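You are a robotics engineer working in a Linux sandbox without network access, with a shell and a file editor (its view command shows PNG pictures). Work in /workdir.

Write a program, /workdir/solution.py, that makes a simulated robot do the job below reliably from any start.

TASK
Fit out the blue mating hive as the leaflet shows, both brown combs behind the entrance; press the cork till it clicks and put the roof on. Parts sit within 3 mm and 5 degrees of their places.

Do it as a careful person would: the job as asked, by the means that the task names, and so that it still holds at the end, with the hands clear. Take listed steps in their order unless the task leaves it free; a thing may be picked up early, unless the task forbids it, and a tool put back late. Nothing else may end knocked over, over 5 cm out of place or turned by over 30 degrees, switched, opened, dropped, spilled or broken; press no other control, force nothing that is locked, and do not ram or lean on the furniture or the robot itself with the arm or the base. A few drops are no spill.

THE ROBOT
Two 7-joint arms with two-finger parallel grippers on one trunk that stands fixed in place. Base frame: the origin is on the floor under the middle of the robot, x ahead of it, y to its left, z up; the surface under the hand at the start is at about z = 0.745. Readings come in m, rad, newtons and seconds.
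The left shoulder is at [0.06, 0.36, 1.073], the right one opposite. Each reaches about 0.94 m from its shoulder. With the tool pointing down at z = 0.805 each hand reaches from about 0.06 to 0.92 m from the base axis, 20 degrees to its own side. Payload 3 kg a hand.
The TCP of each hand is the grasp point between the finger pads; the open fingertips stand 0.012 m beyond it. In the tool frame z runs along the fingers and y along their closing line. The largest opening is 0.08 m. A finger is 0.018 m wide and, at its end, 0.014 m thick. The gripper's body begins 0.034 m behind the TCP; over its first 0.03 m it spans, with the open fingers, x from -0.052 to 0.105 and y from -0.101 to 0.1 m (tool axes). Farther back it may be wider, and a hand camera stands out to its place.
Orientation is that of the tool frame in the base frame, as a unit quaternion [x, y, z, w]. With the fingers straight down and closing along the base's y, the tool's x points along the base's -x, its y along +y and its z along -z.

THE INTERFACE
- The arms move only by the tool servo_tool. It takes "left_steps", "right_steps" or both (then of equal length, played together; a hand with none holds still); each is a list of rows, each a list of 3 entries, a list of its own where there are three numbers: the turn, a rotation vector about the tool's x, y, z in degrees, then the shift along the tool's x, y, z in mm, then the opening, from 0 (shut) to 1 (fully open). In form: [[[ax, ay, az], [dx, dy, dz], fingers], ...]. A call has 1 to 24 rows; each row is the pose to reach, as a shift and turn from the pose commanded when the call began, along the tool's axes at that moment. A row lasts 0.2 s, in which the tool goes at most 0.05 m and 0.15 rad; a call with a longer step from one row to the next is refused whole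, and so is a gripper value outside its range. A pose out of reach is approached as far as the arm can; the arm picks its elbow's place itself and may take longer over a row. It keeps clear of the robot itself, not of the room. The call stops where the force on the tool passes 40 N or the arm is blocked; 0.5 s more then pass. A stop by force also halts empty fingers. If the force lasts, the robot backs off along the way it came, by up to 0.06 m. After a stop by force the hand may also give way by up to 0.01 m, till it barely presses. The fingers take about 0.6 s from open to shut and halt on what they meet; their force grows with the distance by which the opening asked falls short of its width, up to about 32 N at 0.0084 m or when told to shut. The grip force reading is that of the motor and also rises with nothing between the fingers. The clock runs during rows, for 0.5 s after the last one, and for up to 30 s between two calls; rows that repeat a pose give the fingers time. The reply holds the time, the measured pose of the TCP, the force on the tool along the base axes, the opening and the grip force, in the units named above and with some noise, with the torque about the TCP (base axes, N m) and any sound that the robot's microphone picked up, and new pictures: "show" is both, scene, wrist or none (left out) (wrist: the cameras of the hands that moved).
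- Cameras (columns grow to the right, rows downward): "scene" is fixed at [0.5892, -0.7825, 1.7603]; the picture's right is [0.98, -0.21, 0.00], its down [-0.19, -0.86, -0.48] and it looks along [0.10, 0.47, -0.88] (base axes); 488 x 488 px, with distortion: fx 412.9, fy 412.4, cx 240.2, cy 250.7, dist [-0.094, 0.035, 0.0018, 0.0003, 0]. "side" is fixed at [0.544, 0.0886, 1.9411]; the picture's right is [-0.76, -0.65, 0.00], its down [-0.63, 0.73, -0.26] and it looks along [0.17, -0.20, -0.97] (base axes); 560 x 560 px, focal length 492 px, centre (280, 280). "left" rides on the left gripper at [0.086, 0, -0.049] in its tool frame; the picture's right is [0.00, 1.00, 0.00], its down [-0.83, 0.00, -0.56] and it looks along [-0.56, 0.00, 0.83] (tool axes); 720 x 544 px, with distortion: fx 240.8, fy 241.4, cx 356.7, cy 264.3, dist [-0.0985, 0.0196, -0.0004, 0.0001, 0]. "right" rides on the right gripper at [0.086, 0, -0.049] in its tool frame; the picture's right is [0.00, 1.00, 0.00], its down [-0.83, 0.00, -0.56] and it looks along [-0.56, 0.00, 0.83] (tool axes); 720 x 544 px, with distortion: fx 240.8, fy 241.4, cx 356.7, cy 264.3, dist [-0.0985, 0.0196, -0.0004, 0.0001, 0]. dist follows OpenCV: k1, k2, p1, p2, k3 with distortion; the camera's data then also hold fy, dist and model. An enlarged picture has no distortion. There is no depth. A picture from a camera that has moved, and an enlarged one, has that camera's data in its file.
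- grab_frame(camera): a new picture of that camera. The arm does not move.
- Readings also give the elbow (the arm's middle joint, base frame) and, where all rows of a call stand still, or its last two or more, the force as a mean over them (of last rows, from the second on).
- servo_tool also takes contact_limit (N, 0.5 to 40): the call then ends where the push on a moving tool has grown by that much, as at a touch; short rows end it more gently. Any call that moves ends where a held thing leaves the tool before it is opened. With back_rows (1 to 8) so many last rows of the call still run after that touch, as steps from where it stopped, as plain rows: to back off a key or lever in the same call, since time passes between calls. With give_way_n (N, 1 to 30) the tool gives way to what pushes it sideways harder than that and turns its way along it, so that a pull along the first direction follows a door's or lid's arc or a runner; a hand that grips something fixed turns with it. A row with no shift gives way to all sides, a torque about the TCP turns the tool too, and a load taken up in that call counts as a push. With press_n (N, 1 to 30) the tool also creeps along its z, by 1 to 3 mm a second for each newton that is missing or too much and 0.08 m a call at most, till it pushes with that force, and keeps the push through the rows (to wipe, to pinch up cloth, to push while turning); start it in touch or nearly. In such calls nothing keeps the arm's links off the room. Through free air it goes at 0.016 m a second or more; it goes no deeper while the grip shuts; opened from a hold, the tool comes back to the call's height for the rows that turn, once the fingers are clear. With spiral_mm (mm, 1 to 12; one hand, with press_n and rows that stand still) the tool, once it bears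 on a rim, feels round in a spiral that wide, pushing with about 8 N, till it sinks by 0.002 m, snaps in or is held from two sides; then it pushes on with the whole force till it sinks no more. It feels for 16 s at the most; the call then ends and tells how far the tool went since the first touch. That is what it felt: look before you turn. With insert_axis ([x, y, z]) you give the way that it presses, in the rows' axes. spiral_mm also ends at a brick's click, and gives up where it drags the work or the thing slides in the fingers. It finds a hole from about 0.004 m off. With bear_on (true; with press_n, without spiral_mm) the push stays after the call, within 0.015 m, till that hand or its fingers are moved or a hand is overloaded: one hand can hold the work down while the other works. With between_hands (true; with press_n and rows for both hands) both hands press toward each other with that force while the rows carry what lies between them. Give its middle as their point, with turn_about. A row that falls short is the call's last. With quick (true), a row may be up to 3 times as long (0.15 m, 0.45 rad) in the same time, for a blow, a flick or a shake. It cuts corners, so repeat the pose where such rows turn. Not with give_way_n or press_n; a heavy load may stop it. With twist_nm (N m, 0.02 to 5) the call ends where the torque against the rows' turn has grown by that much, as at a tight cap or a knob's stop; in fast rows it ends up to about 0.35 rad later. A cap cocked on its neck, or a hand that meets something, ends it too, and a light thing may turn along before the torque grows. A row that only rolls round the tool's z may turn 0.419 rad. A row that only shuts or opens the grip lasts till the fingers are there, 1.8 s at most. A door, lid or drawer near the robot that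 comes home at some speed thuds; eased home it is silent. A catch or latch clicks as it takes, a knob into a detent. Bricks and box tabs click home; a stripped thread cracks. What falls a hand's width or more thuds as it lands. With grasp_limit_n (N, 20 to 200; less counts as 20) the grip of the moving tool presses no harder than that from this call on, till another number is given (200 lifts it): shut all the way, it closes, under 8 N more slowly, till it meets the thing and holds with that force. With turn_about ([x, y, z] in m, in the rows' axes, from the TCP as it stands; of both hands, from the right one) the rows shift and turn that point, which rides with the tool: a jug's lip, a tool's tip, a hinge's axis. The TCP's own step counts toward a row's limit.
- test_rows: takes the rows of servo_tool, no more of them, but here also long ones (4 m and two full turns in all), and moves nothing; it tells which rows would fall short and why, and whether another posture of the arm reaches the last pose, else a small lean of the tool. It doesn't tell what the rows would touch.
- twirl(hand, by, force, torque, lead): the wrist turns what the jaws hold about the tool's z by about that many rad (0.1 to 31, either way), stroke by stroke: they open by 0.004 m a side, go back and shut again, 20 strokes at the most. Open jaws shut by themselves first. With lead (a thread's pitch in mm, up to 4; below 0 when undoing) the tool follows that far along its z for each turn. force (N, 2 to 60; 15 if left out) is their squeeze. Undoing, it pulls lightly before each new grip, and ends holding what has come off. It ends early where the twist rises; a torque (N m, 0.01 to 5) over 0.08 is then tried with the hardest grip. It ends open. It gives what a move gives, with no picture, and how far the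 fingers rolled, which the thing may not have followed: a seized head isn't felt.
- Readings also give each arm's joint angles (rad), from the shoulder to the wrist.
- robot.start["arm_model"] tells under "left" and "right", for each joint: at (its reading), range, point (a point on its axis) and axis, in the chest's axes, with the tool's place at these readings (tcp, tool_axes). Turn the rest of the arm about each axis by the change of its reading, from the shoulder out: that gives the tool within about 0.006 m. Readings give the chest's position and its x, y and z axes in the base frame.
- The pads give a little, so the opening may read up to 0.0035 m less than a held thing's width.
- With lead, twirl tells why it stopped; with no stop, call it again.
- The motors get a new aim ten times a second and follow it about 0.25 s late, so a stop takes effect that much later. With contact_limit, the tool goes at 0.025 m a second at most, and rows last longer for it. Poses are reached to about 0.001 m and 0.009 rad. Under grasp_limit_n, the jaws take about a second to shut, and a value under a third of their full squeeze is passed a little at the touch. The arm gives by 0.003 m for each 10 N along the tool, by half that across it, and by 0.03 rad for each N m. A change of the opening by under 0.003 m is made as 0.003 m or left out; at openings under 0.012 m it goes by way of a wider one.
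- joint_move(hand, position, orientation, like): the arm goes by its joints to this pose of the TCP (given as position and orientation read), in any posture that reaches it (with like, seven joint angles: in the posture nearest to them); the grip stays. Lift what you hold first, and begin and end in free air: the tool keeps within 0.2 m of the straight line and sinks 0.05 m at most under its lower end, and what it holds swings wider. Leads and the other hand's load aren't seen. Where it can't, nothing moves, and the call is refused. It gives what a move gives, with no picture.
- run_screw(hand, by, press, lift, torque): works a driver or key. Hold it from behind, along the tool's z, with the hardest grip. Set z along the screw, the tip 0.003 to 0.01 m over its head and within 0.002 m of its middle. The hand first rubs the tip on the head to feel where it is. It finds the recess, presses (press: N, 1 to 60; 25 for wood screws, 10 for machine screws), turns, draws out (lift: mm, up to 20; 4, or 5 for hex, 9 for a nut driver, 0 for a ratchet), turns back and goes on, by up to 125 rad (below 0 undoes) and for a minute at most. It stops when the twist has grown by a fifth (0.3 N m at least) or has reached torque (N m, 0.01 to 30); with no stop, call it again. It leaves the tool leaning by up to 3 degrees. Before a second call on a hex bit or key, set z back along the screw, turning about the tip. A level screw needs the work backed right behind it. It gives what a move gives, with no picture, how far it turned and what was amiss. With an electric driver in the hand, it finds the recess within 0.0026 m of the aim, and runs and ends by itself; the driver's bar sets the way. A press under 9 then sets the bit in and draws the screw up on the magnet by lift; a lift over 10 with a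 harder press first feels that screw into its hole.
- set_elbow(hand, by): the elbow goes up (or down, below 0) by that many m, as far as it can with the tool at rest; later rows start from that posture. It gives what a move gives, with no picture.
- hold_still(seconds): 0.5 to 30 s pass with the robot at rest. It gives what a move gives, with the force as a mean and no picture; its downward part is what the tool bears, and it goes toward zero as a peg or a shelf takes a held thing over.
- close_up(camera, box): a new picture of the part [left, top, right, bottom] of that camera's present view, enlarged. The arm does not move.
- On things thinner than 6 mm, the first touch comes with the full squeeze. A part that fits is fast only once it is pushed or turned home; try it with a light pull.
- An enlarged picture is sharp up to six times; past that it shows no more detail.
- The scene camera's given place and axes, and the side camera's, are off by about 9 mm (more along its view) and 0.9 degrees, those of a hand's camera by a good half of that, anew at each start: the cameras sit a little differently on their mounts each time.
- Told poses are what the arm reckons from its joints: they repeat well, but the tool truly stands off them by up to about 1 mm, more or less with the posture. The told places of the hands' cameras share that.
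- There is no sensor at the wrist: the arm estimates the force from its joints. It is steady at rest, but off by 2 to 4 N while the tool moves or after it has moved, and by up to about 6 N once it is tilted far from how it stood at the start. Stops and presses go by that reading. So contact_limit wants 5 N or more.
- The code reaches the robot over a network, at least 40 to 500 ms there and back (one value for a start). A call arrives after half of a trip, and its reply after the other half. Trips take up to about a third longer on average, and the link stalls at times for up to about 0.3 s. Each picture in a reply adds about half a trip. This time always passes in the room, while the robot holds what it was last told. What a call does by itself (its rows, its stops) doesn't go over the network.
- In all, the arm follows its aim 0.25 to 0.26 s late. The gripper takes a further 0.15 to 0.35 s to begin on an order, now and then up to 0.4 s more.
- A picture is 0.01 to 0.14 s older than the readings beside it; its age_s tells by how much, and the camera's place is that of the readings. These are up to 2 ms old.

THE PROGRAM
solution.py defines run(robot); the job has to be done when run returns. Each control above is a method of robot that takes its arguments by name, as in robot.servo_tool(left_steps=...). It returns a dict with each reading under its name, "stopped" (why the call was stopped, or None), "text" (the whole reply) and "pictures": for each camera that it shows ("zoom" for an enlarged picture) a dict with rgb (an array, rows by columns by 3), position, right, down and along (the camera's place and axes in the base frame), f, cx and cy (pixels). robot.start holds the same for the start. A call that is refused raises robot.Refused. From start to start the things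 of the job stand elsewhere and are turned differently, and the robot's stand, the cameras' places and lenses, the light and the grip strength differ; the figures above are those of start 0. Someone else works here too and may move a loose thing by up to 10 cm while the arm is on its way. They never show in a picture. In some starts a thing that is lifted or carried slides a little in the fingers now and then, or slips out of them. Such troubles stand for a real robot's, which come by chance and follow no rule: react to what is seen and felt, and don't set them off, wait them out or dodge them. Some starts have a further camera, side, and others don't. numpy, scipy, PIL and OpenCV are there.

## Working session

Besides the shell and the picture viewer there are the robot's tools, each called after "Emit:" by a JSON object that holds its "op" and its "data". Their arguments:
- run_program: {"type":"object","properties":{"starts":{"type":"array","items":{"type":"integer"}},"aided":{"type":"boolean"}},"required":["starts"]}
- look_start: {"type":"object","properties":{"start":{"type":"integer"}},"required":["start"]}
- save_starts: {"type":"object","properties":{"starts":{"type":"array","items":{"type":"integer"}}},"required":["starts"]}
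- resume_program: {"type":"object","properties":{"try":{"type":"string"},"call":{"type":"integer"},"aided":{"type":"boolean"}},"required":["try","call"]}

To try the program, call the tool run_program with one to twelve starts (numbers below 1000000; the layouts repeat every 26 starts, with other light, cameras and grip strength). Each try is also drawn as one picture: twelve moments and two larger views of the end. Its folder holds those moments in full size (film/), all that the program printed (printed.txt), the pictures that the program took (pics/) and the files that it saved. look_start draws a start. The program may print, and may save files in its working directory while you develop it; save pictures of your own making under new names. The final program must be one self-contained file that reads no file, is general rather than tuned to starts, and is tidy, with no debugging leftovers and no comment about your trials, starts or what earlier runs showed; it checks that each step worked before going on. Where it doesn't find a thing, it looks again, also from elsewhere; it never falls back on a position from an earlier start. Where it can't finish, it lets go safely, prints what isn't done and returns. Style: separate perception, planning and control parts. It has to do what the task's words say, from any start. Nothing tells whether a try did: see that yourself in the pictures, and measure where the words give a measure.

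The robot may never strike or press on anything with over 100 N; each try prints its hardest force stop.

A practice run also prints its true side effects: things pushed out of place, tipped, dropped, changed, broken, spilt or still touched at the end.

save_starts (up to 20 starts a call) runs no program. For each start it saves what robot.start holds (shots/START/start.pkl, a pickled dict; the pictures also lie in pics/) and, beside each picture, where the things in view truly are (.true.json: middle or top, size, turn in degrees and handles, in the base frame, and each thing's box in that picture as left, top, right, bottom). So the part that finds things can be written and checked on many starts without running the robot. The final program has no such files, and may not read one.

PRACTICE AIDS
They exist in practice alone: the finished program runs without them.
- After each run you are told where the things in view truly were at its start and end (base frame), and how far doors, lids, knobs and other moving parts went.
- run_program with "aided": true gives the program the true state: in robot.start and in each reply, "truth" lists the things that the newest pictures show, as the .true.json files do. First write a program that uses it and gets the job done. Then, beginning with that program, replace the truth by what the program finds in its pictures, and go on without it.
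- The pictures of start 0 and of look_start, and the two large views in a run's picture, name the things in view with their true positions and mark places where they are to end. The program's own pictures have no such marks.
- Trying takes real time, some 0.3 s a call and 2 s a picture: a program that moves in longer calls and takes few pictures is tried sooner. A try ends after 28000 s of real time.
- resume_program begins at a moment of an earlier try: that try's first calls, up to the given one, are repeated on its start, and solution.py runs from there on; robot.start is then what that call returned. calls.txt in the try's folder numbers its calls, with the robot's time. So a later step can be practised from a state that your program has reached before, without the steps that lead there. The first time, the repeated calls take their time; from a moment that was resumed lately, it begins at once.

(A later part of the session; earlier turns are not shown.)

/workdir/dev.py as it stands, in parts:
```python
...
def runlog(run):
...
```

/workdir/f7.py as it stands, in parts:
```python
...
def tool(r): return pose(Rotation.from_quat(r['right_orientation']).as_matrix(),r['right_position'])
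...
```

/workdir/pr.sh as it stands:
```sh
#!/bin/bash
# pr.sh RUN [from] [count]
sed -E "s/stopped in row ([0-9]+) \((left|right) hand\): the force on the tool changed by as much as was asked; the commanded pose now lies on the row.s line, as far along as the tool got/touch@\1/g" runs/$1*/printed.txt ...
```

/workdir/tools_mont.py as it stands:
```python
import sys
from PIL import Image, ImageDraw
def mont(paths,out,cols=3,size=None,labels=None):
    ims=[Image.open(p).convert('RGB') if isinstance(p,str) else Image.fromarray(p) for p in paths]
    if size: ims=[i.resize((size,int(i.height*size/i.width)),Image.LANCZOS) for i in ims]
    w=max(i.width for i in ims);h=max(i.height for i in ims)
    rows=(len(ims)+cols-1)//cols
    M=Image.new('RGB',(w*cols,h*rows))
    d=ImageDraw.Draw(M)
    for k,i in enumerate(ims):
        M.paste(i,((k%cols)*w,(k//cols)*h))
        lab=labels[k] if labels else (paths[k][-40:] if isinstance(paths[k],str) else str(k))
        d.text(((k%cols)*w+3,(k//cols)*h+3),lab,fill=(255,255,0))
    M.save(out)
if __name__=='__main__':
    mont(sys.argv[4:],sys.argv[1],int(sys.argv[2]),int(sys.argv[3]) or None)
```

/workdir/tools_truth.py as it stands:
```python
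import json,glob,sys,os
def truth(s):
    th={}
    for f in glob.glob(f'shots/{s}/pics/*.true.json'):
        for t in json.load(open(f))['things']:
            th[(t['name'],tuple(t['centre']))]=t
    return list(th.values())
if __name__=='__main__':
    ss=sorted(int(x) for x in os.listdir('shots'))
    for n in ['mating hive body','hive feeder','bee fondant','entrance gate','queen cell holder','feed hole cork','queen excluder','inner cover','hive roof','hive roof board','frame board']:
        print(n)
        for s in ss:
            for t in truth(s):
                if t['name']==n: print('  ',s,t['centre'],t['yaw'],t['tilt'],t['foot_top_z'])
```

Emit:
{"op": "resume_program", "data": {"try": "015_start12", "call": 92, "aided": true}}

```text
start 12: the program ran to its end; ended at 690 s after 139 calls; force stops 0; side effects: none; picture: runs/016_start12/film.png
truly, at the start (base frame, m): mating hive body middle [0.698, -0.155, 0.795], turned -91.0 degrees; yellow foundation frame middle [0.833, -0.424, 0.804], turned -88.0 degrees; brown comb frame middle [0.838, -0.553, 0.804], turned -88.0 degrees; brown comb frame middle [0.832, -0.381, 0.804], turned -88.0 degrees; yellow foundation frame middle [0.835, -0.467, 0.804], turned -88.0 degrees; yellow foundation frame middle [0.837, -0.51, 0.804], turned -88.0 degrees; queen excluder middle [0.83, -0.328, 0.799], turned -88.0 degrees; hive feeder middle [0.701, -0.548, 0.799], turned -88.0 degrees; bee fondant middle [0.698, -0.468, 0.79], turned -88.0 degrees; entrance gate middle [0.649, -0.367, 0.782], turned -88.0 degrees; inner cover middle [0.709, 0.182, 0.767], turned 79.0 degrees; queen cell holder middle [0.722, -0.392, 0.784], turned -88.0 degrees; hive roof middle [0.925,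 0.226, 0.788], turned 100.0 degrees; feed hole cork middle [0.72, -0.337, 0.794], turned -88.0 degrees
truly, at the end (base frame, m): mating hive body middle [0.664, -0.119, 0.795], turned -91.0 degrees; yellow foundation frame middle [0.833, -0.424, 0.804], turned -88.0 degrees; brown comb frame middle [0.838, -0.553, 0.804], turned -88.0 degrees; brown comb frame middle [0.832, -0.381, 0.804], turned -88.0 degrees; yellow foundation frame middle [0.835, -0.467, 0.804], turned -88.0 degrees; yellow foundation frame middle [0.837, -0.51, 0.804], turned -88.0 degrees; queen excluder middle [0.83, -0.328, 0.799], turned -88.0 degrees; hive feeder middle [0.701, -0.548, 0.799], turned -88.0 degrees; bee fondant middle [0.698, -0.468, 0.79], turned -88.0 degrees; entrance gate middle [0.649, -0.367, 0.782], turned -88.0 degrees; inner cover middle [0.676, -0.121, 0.849], turned -91.0 degrees; queen cell holder middle [0.678, -0.074, 0.838], turned -28.0 degrees; hive roof middle [0.677, -0.12, 0.862], turned 89.0 degrees; feed hole cork middle [0.674, -0.206, 0.847], turned -147.0 degrees; frame board middle [0.769, -0.446, 0.79], turned -88.0 degrees
2 -0.   0. ]  true[-0.1  1.2 -1.2] tilt 0/0
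[176 350s] locate roof 0.00    
[187 388s] follow hive False 0.10/2173 [-1.  -0.1  0. ] [ 0.  -0.1 -0. ]  true[-1.1 -1.7  0.4] tilt 0/0
[187 388s] follow frame board True 0.63/1575 [ 1.4 -0.8  0. ] [-0.1 -0.1 -0. ]  true[-1.  -0.8  0.4] tilt 0/0
[187 388s] follow feeder True 0.65/489 [-1.5  0.9  1.7] [ 0.   1.  -0.2]  true[-1.1 -0.5  1.6] tilt 1/0
[187 388s] follow fondant True 0.73/301 [-0.4  0.9  1. ] [ 0.1  0.  -0.5]  true[-0.8 -0.3  2.7] tilt 0/0
[187 388s] follow roof board True 0.81/376 [0.3 0.8 0.4] [-0.1  0.1 -0.1]  true[-1.   1.3 -0.7] tilt 0/0
[187 392s] locate roof 0.00    
roof: the roof was not found
[191 411s] locate roof 0.00    
[197 430s] locate roof 0.00    
[197 434s] locate roof 0.00    
[208 466s] follow hive False 0.22/2116 [-0.  -0.2  0.3] [-0.  -0.  -0.2]  true[-1.1 -0.6  0.7] tilt 0/0
[208 466s] follow frame board True 0.66/2050 [-0.6  0.7 -0. ] [-0.  -0.1 -0.2]  true[-0.3 -0.1  0.4] tilt 0/0
[208 467s] follow feeder True 0.67/518 [ 0.5 -1.7 -1. ] [-0.8 -0.4  0.4]  true[-0.  -0.2  0.5] tilt 0/0
[208 467s] follow fondant True 0.78/354 [ 0.1 -0.6 -0.8] [-0.2 -0.3  0.1]  true[-0.3 -0.3  1.8] tilt 0/0
[208 467s] follow roof board True 0.64/459 [-0.6 -0.1 -0.2] [-0.2 -0.1  0.1]  true[-0.8  0.7 -0.9] tilt 0/0
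[208 469s] locate roof 0.00    
[219 502s] follow hive False 0.17/1756 [ 0.5 -0.9  1.6] [-0.   0.3  0.3]  true[-0.3  0.3  2. ] tilt 0/0
[219 502s] follow frame board True 0.66/1745 [-0.8  0.3  0.1] [0.2 0.2 0.2]  true[-0.2  0.5  0.4] tilt 0/0
[219 502s] follow feeder True 0.65/469 [ 0.9  0.9 -1. ] [ 0.5 -0.6 -0.1]  true[-0.6  0.3 -0.5] tilt 0/0
[219 502s] follow fondant True 0.64/186 [ 0.4 -0.4  0.1] [-0.   0.   0.3]  true[0.  0.1 1.9] tilt 0/0
[219 506s] follow roof board True 0.58/481 [ 0.3 -1.1 -0.6] [ 0.3 -0.1 -0. ]  true[ 0.3  1.2 -1.5] tilt 0/0
[219 508s] locate roof 0.00    
[230 550s] follow hive False 0.09/2166 [-1.  -0.2 -0.1] [ 0.  -0.1 -0. ]  true[-1.1 -1.6  0.3] tilt 0/0
[230 551s] follow frame board True 0.65/1560 [ 1.6 -1.  -0.1] [-0.3 -0.1 -0. ]  true[-1.  -1.   0.3] tilt 0/0
[230 551s] follow feeder True 0.64/489 [-1.7  0.7  2.1] [ 0.2  1.  -0.3]  true[-1.1 -0.7  1.5] tilt 1/0
[230 551s] follow fondant True 0.75/301 [-1.   1.   0.8] [ 0.1  0.5 -0.4]  true[-0.9 -0.6  2.7] tilt 0/0
[230 551s] follow roof board True 0.81/375 [0.4 1.  0.8] [-0.2  0.1 -0.1]  true[-0.8  1.4 -0.7] tilt 0/0
[230 554s] locate roof 0.00    
roof: the roof was not found
Not done: roof
[231 564s] end
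```

```bash
cd /workdir; ./pr.sh 016 1 100 175; cat v/a.txt | cut -c1-170; head -5 runs/015_start12/calls.txt
```

```text
[92 51s] step =========== roof [ 1.4 -0.6 -1.1] [-0.6  0.8  1. ]
[92 52s] from_table -> NONE
[92 52s] drag roof
[94 56s] unwind left [ 2.67 -0.92 -2.18  1.23 -0.93  0.85  0.02]
[95 60s] unwind -> [-0.44  0.19  0.01  1.72 -0.    1.24 -0.43]
[97 65s] follow roof True 0.85/428 [-0.4  1.1 -0.4] [ 0.5 -0.3  0.2]  true[-0.4 -0.5 -0.2] tilt 1/0
[104 85s] locate roof 0.85  [925. 226. 788.] yaw 100  true[ 0.4 -0.4 -0.2] tilt 1/0
[104 85s] from_table -> NONE
[104 85s] drag roof
[106 91s] follow roof True 0.87/429 [-0.3  0.9  0. ] [-0.   0.1 -0.1]  true[-0.5 -0.7 -0.2] tilt 1/0
[108 99s]    reply touch@10 touch@10 F [-0.5  0.3 -0.1] z 816.2
[117 133s] locate roof 0.88  [829. 247. 787.] yaw 107  true[ 0.4 -0.1 -0.7] tilt 0/0
[117 133s] from_table -> l c=4.5 w=16 tcp=[-1, 0, 58] lean=15 hd=-73 to hive lean=15 hd=-91
[122 148s] follow hive True 0.81/1276 [ 0.3  1.4 -0.5] [-0.1 -0.4 -0.1]  true[-0.4 -0.8  0.2] tilt 0/0
[124 153s] follow roof True 0.82/314 [-0.   0.2 -0.1] [-0.3  0.1 -0. ]  true[ 0.  -0.1 -0.8] tilt 0/0
[126 161s] grip -> width 16.1 F [ 2.4 -1.1  0.5]
[132 191s] pin 0.74 [-1.2  0.3  0.4] [0.28 0.16 0.07]
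[132 191s] load roof 0.64/840 [-1.5 -0.   0.4] [-0.1 -0.6 -0.1]  true[-0.7 -0.9 -1.4] tilt 1/0
[134 202s] insert -> True above seat [-0.3  0.2  0.9] [-0.2 -0.1  0.1] F [-1.  -2.4 -3.6]
[137 211s] follow hive False 0.00/0 [-0.  -0.  -0.2] [-0.   0.1 -0. ]  true[-0.4 -0.9  0. ] tilt 0/0
[137 211s] SEAT roof 0.39/305 off 6.0mm 2.4deg [-1.4 -1.3 -5.4] [ 0.2 -1.2 -2.1]  true[-117.8 -220.9   -5.9] tilt 1/0
[137 211s] share roof 0.00
[141 225s] follow hive False 0.03/902 [-0.1 -1.3  0.1] [ 0.   0.  -0.7]  true[ -92.2 -220.5    0.1] tilt 0/0
[141 226s] SEAT roof 0.17/630 off 1.6mm 0.1deg [ 1.2  1.  -0. ] [-0.   0.  -0.1]  true[-120.1 -217.6   -0.5] tilt 0/0
[141 226s] share roof 0.00
[145 243s] locate roof 0.00    
[151 264s] locate roof 0.00    
[151 267s] locate roof 0.00    
[158 286s] unwind right [-1.87 -0.74  1.82  1.54  0.72  1.42 -0.09]
[159 289s] unwind -> [-0.46  0.18  0.02  1.72 -0.    1.24 -0.43]
[165 307s] follow hive False 0.02/1409 [-0.9  0.1  0. ] [-0.  -0.   1.3]  true[ -93.7 -220.8    0. ] tilt 0/0
[165 307s] follow frame board True 0.64/2107 [-0.1  0.1  0.5] [0.1 0.  0. ]  true[-0.5 -0.1  0.5] tilt 0/0
[165 307s] follow feeder True 0.67/517 [ 0.3 -0.4  0.2] [-0.1  0.   0.1]  true[-0.1  0.1  0.6] tilt 0/0
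[165 307s] follow fondant True 0.79/357 [ 0.  -0.1  0.4] [ 0.1  0.1 -0.1]  true[-0.4 -0.1  2.1] tilt 0/0
[165 308s] follow roof board True 0.65/457 [ 0.9 -0.6 -0.9] [-0.   0.1  0.4]  true[-0.8  0.6 -1. ] tilt 0/0
[165 311s] locate roof 0.00    
[176 343s] follow hive False 0.17/1725 [ 0.7 -1.   1.2] [0.  0.3 0.2]  true[-0.2  0.4  1.6] tilt 0/0
[176 343s] follow frame board True 0.63/1759 [-0.9  0.3 -0.1] [0.1 0.3 0.2]  true[-0.3  0.6  0.4] tilt 0/0
[176 343s] follow feeder True 0.73/469 [ 0.7  0.8 -0.7] [ 0.9 -0.6 -0.1]  true[-0.3  0.3 -0.1] tilt 1/0
[176 343s] follow fondant True 0.64/186 [ 0.1 -0.3 -0.4] [0.2 0.2 0.5]  true[0.  0.1 1.7] tilt 0/0
[176 347s] follow roof board True 0.55/482 [ 0.4 -0.8 -0.2] [ 0.2 -0.   0. ]  true[-0.1  1.2 -1.2] tilt 0/0
[176 350s] locate roof 0.00    
[187 388s] follow hive False 0.10/2173 [-1.  -0.1  0. ] [ 0.  -0.1 -0. ]  true[-1.1 -1.7  0.4] tilt 0/0
[187 388s] follow frame board True 0.63/1575 [ 1.4 -0.8  0. ] [-0.1 -0.1 -0. ]  true[-1.  -0.8  0.4] tilt 0/0
[187 388s] follow feeder True 0.65/489 [-1.5  0.9  1.7] [ 0.   1.  -0.2]  true[-1.1 -0.5  1.6] tilt 1/0
[187 388s] follow fondant True 0.73/301 [-0.4  0.9  1. ] [ 0.1  0.  -0.5]  true[-0.8 -0.3  2.7] tilt 0/0
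[187 388s] follow roof board True 0.81/376 [0.3 0.8 0.4] [-0.1  0.1 -0.1]  true[-1.   1.3 -0.7] tilt 0/0
[187 392s] locate roof 0.00    
roof: the roof was not found
[191 411s] locate roof 0.00    
[197 430s] locate roof 0.00    
[197 434s] locate roof 0.00    
[208 466s] follow hive False 0.22/2116 [-0.  -0.2  0.3] [-0.  -0.  -0.2]  true[-1.1 -0.6  0.7] tilt 0/0
[208 466s] follow frame board True 0.66/2050 [-0.6  0.7 -0. ] [-0.  -0.1 -0.2]  true[-0.3 -0.1  0.4] tilt 0/0
[208 467s] follow feeder True 0.67/518 [ 0.5 -1.7 -1. ] [-0.8 -0.4  0.4]  true[-0.  -0.2  0.5] tilt 0/0
[208 467s] follow fondant True 0.78/354 [ 0.1 -0.6 -0.8] [-0.2 -0.3  0.1]  true[-0.3 -0.3  1.8] tilt 0/0
[208 467s] follow roof board True 0.64/459 [-0.6 -0.1 -0.2] [-0.2 -0.1  0.1]  true[-0.8  0.7 -0.9] tilt 0/0
[208 469s] locate roof 0.00    
[219 502s] follow hive False 0.17/1756 [ 0.5 -0.9  1.6] [-0.   0.3  0.3]  true[-0.3  0.3  2. ] tilt 0/0
[219 502s] follow frame board True 0.66/1745 [-0.8  0.3  0.1] [0.2 0.2 0.2]  true[-0.2  0.5  0.4] tilt 0/0
[219 502s] follow feeder True 0.65/469 [ 0.9  0.9 -1. ] [ 0.5 -0.6 -0.1]  true[-0.6  0.3 -0.5] tilt 0/0
[219 502s] follow fondant True 0.64/186 [ 0.4 -0.4  0.1] [-0.   0.   0.3]  true[0.  0.1 1.9] tilt 0/0
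[219 506s] follow roof board True 0.58/481 [ 0.3 -1.1 -0.6] [ 0.3 -0.1 -0. ]  true[ 0.3  1.2 -1.5] tilt 0/0
[219 508s] locate roof 0.00    
[230 550s] follow hive False 0.09/2166 [-1.  -0.2 -0.1] [ 0.  -0.1 -0. ]  true[-1.1 -1.6  0.3] tilt 0/0
[230 551s] follow frame board True 0.65/1560 [ 1.6 -1.  -0.1] [-0.3 -0.1 -0. ]  true[-1.  -1.   0.3] tilt 0/0
[230 551s] follow feeder True 0.64/489 [-1.7  0.7  2.1] [ 0.2  1.  -0.3]  true[-1.1 -0.7  1.5] tilt 1/0
[230 551s] follow fondant True 0.75/301 [-1.   1.   0.8] [ 0.1  0.5 -0.4]  true[-0.9 -0.6  2.7] tilt 0/0
[230 551s] follow roof board True 0.81/375 [0.4 1.  0.8] [-0.2  0.1 -0.1]  true[-0.8  1.4 -0.7] tilt 0/0
[230 554s] locate roof 0.00    
roof: the roof was not found
Not done: roof
[231 564s] end
== 2 [ 675. -150.  745.] yaw -6.72 tilt 0.00
   feeder r c=0.0 w=3 tcp=[24, 0, 78] lean=0 hd=-1 -> hive endlean 0  0.4s
   fondant r c=6.3 w=36 tcp=[0, 0, 63] lean=3 hd=-1 -> feeder endlean 0  0.6s
   gate DRAW r c=0.1 w=54 tcp=[-3, 2, 26] lean=0 hd=-1 -> hive -> [ 559.9 -305.1  764.1] yaw 108.98 tilt 88.90 3.0s
   gate DRAW r c=0.1 w=54 tcp=[-3, 2, 26] lean=0 hd=59 -> hive -> [ 559.9 -305.1  764.1] yaw 108.98 tilt 88.90 2.9s
   gate DRAW r c=0.1 w=54 tcp=[-3, 2, 26] lean=0 hd=59 -> hive -> [ 559.9 -305.1  764.1] yaw 108.98 tilt 88.90 2.9s
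   gate DRAW r c=0.1 w=54 tcp=[-3, 2, 26] lean=0 hd=59 -> hive -> [ 559.9 -305.1  764.1] yaw 108.98 tilt 88.90 3.0s
   gate DRAW r c=0.1 w=54 tcp=[-3, 2, 26] lean=0 hd=59 -> hive -> [ 559.9 -305.1  764.1] yaw 108.98 tilt 88.90 3.3s
   cell holder r c=0.3 w=13 tcp=[0, 0, 46] lean=2 hd=15 -> inner cover endlean 0  2.3s
== 5 [ 690. -120.  745.] yaw 2.25 tilt 0.00
   feeder r c=0.1 w=3 tcp=[24, 0, 78] lean=0 hd=5 -> hive endlean 0  0.4s
   fondant r c=7.0 w=36 tcp=[0, 0, 63] lean=2 hd=5 -> feeder endlean 0  0.4s
   gate r c=29.0 w=52 tcp=[-9, 7, 26] lean=31 hd=12 -> None endlean 38 [610.8  -4.2 746.8] yaw 135.00 tilt 65.00 1.6s
   gate r c=16.2 w=40 tcp=[0, 6, 48] lean=20 hd=-135 -> frame board endlean 45  1.5s
   gate r c=1.6 w=16 tcp=[0, -15, 49] lean=30 hd=5 -> hive endlean 30  0.2s
== 8 [690. -45. 745.] yaw 86.98 tilt 0.00
   feeder r c=0.4 w=3 tcp=[24, 0, 78] lean=1 hd=94 -> hive endlean 0  0.4s
   fondant r c=6.9 w=36 tcp=[0, -1, 63] lean=15 hd=24 -> feeder endlean 15  0.5s
   gate DRAW r c=0.6 w=56 tcp=[4, -4, 26] lean=0 hd=-1 -> hive -> [ 687.  -243.6  746.8] yaw -97.52 tilt 65.00 3.4s
   gate DRAW r c=5.1 w=29 tcp=[9, -12, 55] lean=25 hd=14 -> hive -> [ 685.1 -229.6  746.8] yaw -67.52 tilt 65.00 8.6s
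   gate r c=12.5 w=40 tcp=[0, 4, 49] lean=35 hd=22 -> frame board endlean 30  1.2s
   gate r c=3.8 w=16 tcp=[0, -12, 50] lean=0 hd=-1 -> hive endlean 0  0.2s
   cell holder STUCK 13.0s
== 9 [ 748.7 -115.8  745. ] yaw -4.58 tilt 0.00
   feeder r c=1.4 w=3 tcp=[24, 0, 78] lean=15 hd=48 -> hive endlean 15  0.4s
   fondant r c=8.5 w=36 tcp=[0, -1, 63] lean=15 hd=3 -> feeder endlean 15  0.4s
   gate DRAW r c=0.7 w=40 tcp=[0, 7, 50] lean=0 hd=-12 -> hive -> [635.8  71.2 746.8] yaw -12.09 tilt 65.00 2.1s
   gate r c=13.4 w=40 tcp=[0, 6, 48] lean=20 hd=78 -> frame board endlean 45  1.8s
   gate r c=2.5 w=16 tcp=[0, -14, 50] lean=15 hd=3 -> hive endlean 15  0.2s
== 7 [ 705. -180.  745.] yaw 1.02 tilt 0.00
   feeder r c=0.0 w=3 tcp=[24, 0, 78] lean=1 hd=7 -> hive endlean 0  0.3s
   fondant r c=6.9 w=36 tcp=[0, 0, 63] lean=3 hd=3 -> feeder endlean 0  0.3s
   cell holder STUCK 14.4s
== 1 [ 701.5 -224.3  745. ] yaw -14.14 tilt 0.01
   feeder r c=0.0 w=3 tcp=[24, 0, 78] lean=1 hd=-14 -> hive endlean 0  0.4s
   fondant r c=6.4 w=36 tcp=[0, 0, 63] lean=8 hd=-1 -> feeder endlean 0  0.3s
   cell holder r c=3.8 w=13 tcp=[0, -5, 47] lean=36 hd=18 -> inner cover endlean 37  0.4s
== 3 [ 740.3 -131.6  745. ] yaw -47.38 tilt 0.00
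   feeder r c=0.3 w=3 tcp=[24, 0, 78] lean=15 hd=-1 -> hive endlean 15  0.4s
   fondant r c=6.8 w=36 tcp=[0, -1, 63] lean=14 hd=-16 -> feeder endlean 15  0.4s
   gate r c=9.6 w=40 tcp=[0, 4, 49] lean=16 hd=90 -> frame board endlean 30  1.5s
   gate r c=1.6 w=16 tcp=[0, -15, 49] lean=30 hd=-1 -> hive endlean 30  0.2s
   cell holder r c=0.3 w=13 tcp=[0, 0, 46] lean=2 hd=45 -> inner cover endlean 0  3.5s
== 0 [707.2 -47.2 745. ] yaw 115.61 tilt 0.00
   fondant r c=6.3 w=36 tcp=[0, 0, 63] lean=1 hd=-3 -> feeder endlean 0  0.6s
   gate DRAW r c=2.1 w=44 tcp=[0, 8, 12] lean=0 hd=93 -> hive -> [ 632.1 -203.9  746.8] yaw -38.61 tilt 65.00 3.6s
   gate r c=15.7 w=40 tcp=[0, 4, 49] lean=35 hd=51 -> frame board endlean 30  1.5s
   gate r c=5.8 w=16 tcp=[0, -12, 50] lean=0 hd=3 -> hive endlean 0  0.2s
   cell holder r c=0.3 w=13 tcp=[0, 0, 46] lean=2 hd=45 -> inner cover endlean 0  3.2s
1 2.9 s servo_tool
2 3.4 s close_up
3 6.4 s servo_tool
4 6.9 s close_up
5 11.2 s servo_tool
```

```bash
cd /workdir; ls runs/016_start12/*.jpg | tr '\n' ' '; cat > t13.py <<'EOF'
from dev import *
V,ms=runlog(sys.argv[1]);ns=[n for n in V if int(sys.argv[2])<=n<=int(sys.argv[3])]
mont([V[n].rgb for n in ns],'v/m.png',4,400,[f'{n} {V[n].side} {(V[n].tool[:3,3]*1000).round()}' for n in ns])
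for n in ns: print(n,[(k,t[0]['centre']) for k,t in V[n].truth.items() if k in('mating hive body','hive roof')])
EOF
python3 t13.py 016 129 170; sed -n 128,145p runs/016_start12/calls.txt
```

```text
runs/016_start12/o097_froof.jpg runs/016_start12/o102_lroof.jpg runs/016_start12/o104_lroof.jpg runs/016_start12/o106_froof.jpg runs/016_start12/o115_lroof.jpg runs/016_start12/o117_lroof.jpg runs/016_start12/o120_fhive.jpg runs/016_start12/o122_fhive.jpg runs/016_start12/o124_froof.jpg runs/016_start12/o130_hroof.jpg runs/016_start12/o132_hroof.jpg runs/016_start12/o137_fhive.jpg runs/016_start12/o137_sroof.jpg runs/016_start12/o139_fhive.jpg runs/016_start12/o139_sroof.jpg runs/016_start12/o141_fhive.jpg runs/016_start12/o141_sroof.jpg 130 [('hive roof', [0.676, -0.121, 0.882]), ('mating hive body', [0.664, -0.119, 0.795])]
132 [('hive roof', [0.676, -0.121, 0.883]), ('mating hive body', [0.664, -0.119, 0.795])]
137 [('hive roof', [0.677, -0.12, 0.862]), ('mating hive body', [0.664, -0.119, 0.795])]
139 [('hive roof', [0.677, -0.12, 0.862]), ('mating hive body', [0.664, -0.119, 0.795])]
141 [('hive roof', [0.677, -0.12, 0.862]), ('mating hive body', [0.664, -0.119, 0.795])]
143 [('hive roof', [0.677, -0.12, 0.862]), ('mating hive body', [0.664, -0.119, 0.795])]
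145 [('hive roof', [0.677, -0.12, 0.862]), ('mating hive body', [0.664, -0.119, 0.795])]
147 [('hive roof', [0.677, -0.12, 0.862]), ('mating hive body', [0.664, -0.119, 0.795])]
149 [('hive roof', [0.677, -0.12, 0.862]), ('mating hive body', [0.664, -0.119, 0.795])]
151 [('hive roof', [0.677, -0.12, 0.862]), ('mating hive body', [0.664, -0.119, 0.795])]
153 [('hive roof', [0.677, -0.12, 0.862]), ('mating hive body', [0.664, -0.119, 0.795])]
155 [('hive roof', [0.677, -0.12, 0.862]), ('mating hive body', [0.664, -0.119, 0.795])]
161 [('hive roof', [0.677, -0.12, 0.862]), ('mating hive body', [0.664, -0.119, 0.795])]
163 [('hive roof', [0.677, -0.12, 0.862]), ('mating hive body', [0.664, -0.119, 0.795])]
165 [('hive roof', [0.677, -0.12, 0.862]), ('mating hive body', [0.664, -0.119, 0.795])]
167 [('hive roof', [0.677, -0.12, 0.862]), ('mating hive body', [0.664, -0.119, 0.795])]
169 [('hive roof', [0.677, -0.12, 0.862]), ('mating hive body', [0.664, -0.119, 0.795])]
128 374.6 s servo_tool
129 377.0 s servo_tool
130 377.4 s close_up
131 380.9 s servo_tool
132 381.4 s close_up
133 383.7 s servo_tool
134 387.2 s servo_tool
135 388.8 s servo_tool
136 391.6 s servo_tool
137 392.1 s close_up
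138 396.0 s servo_tool
139 396.5 s close_up
140 400.6 s servo_tool
141 401.2 s close_up
142 410.8 s servo_tool
143 411.2 s close_up
144 415.3 s servo_tool
145 415.8 s close_up
```

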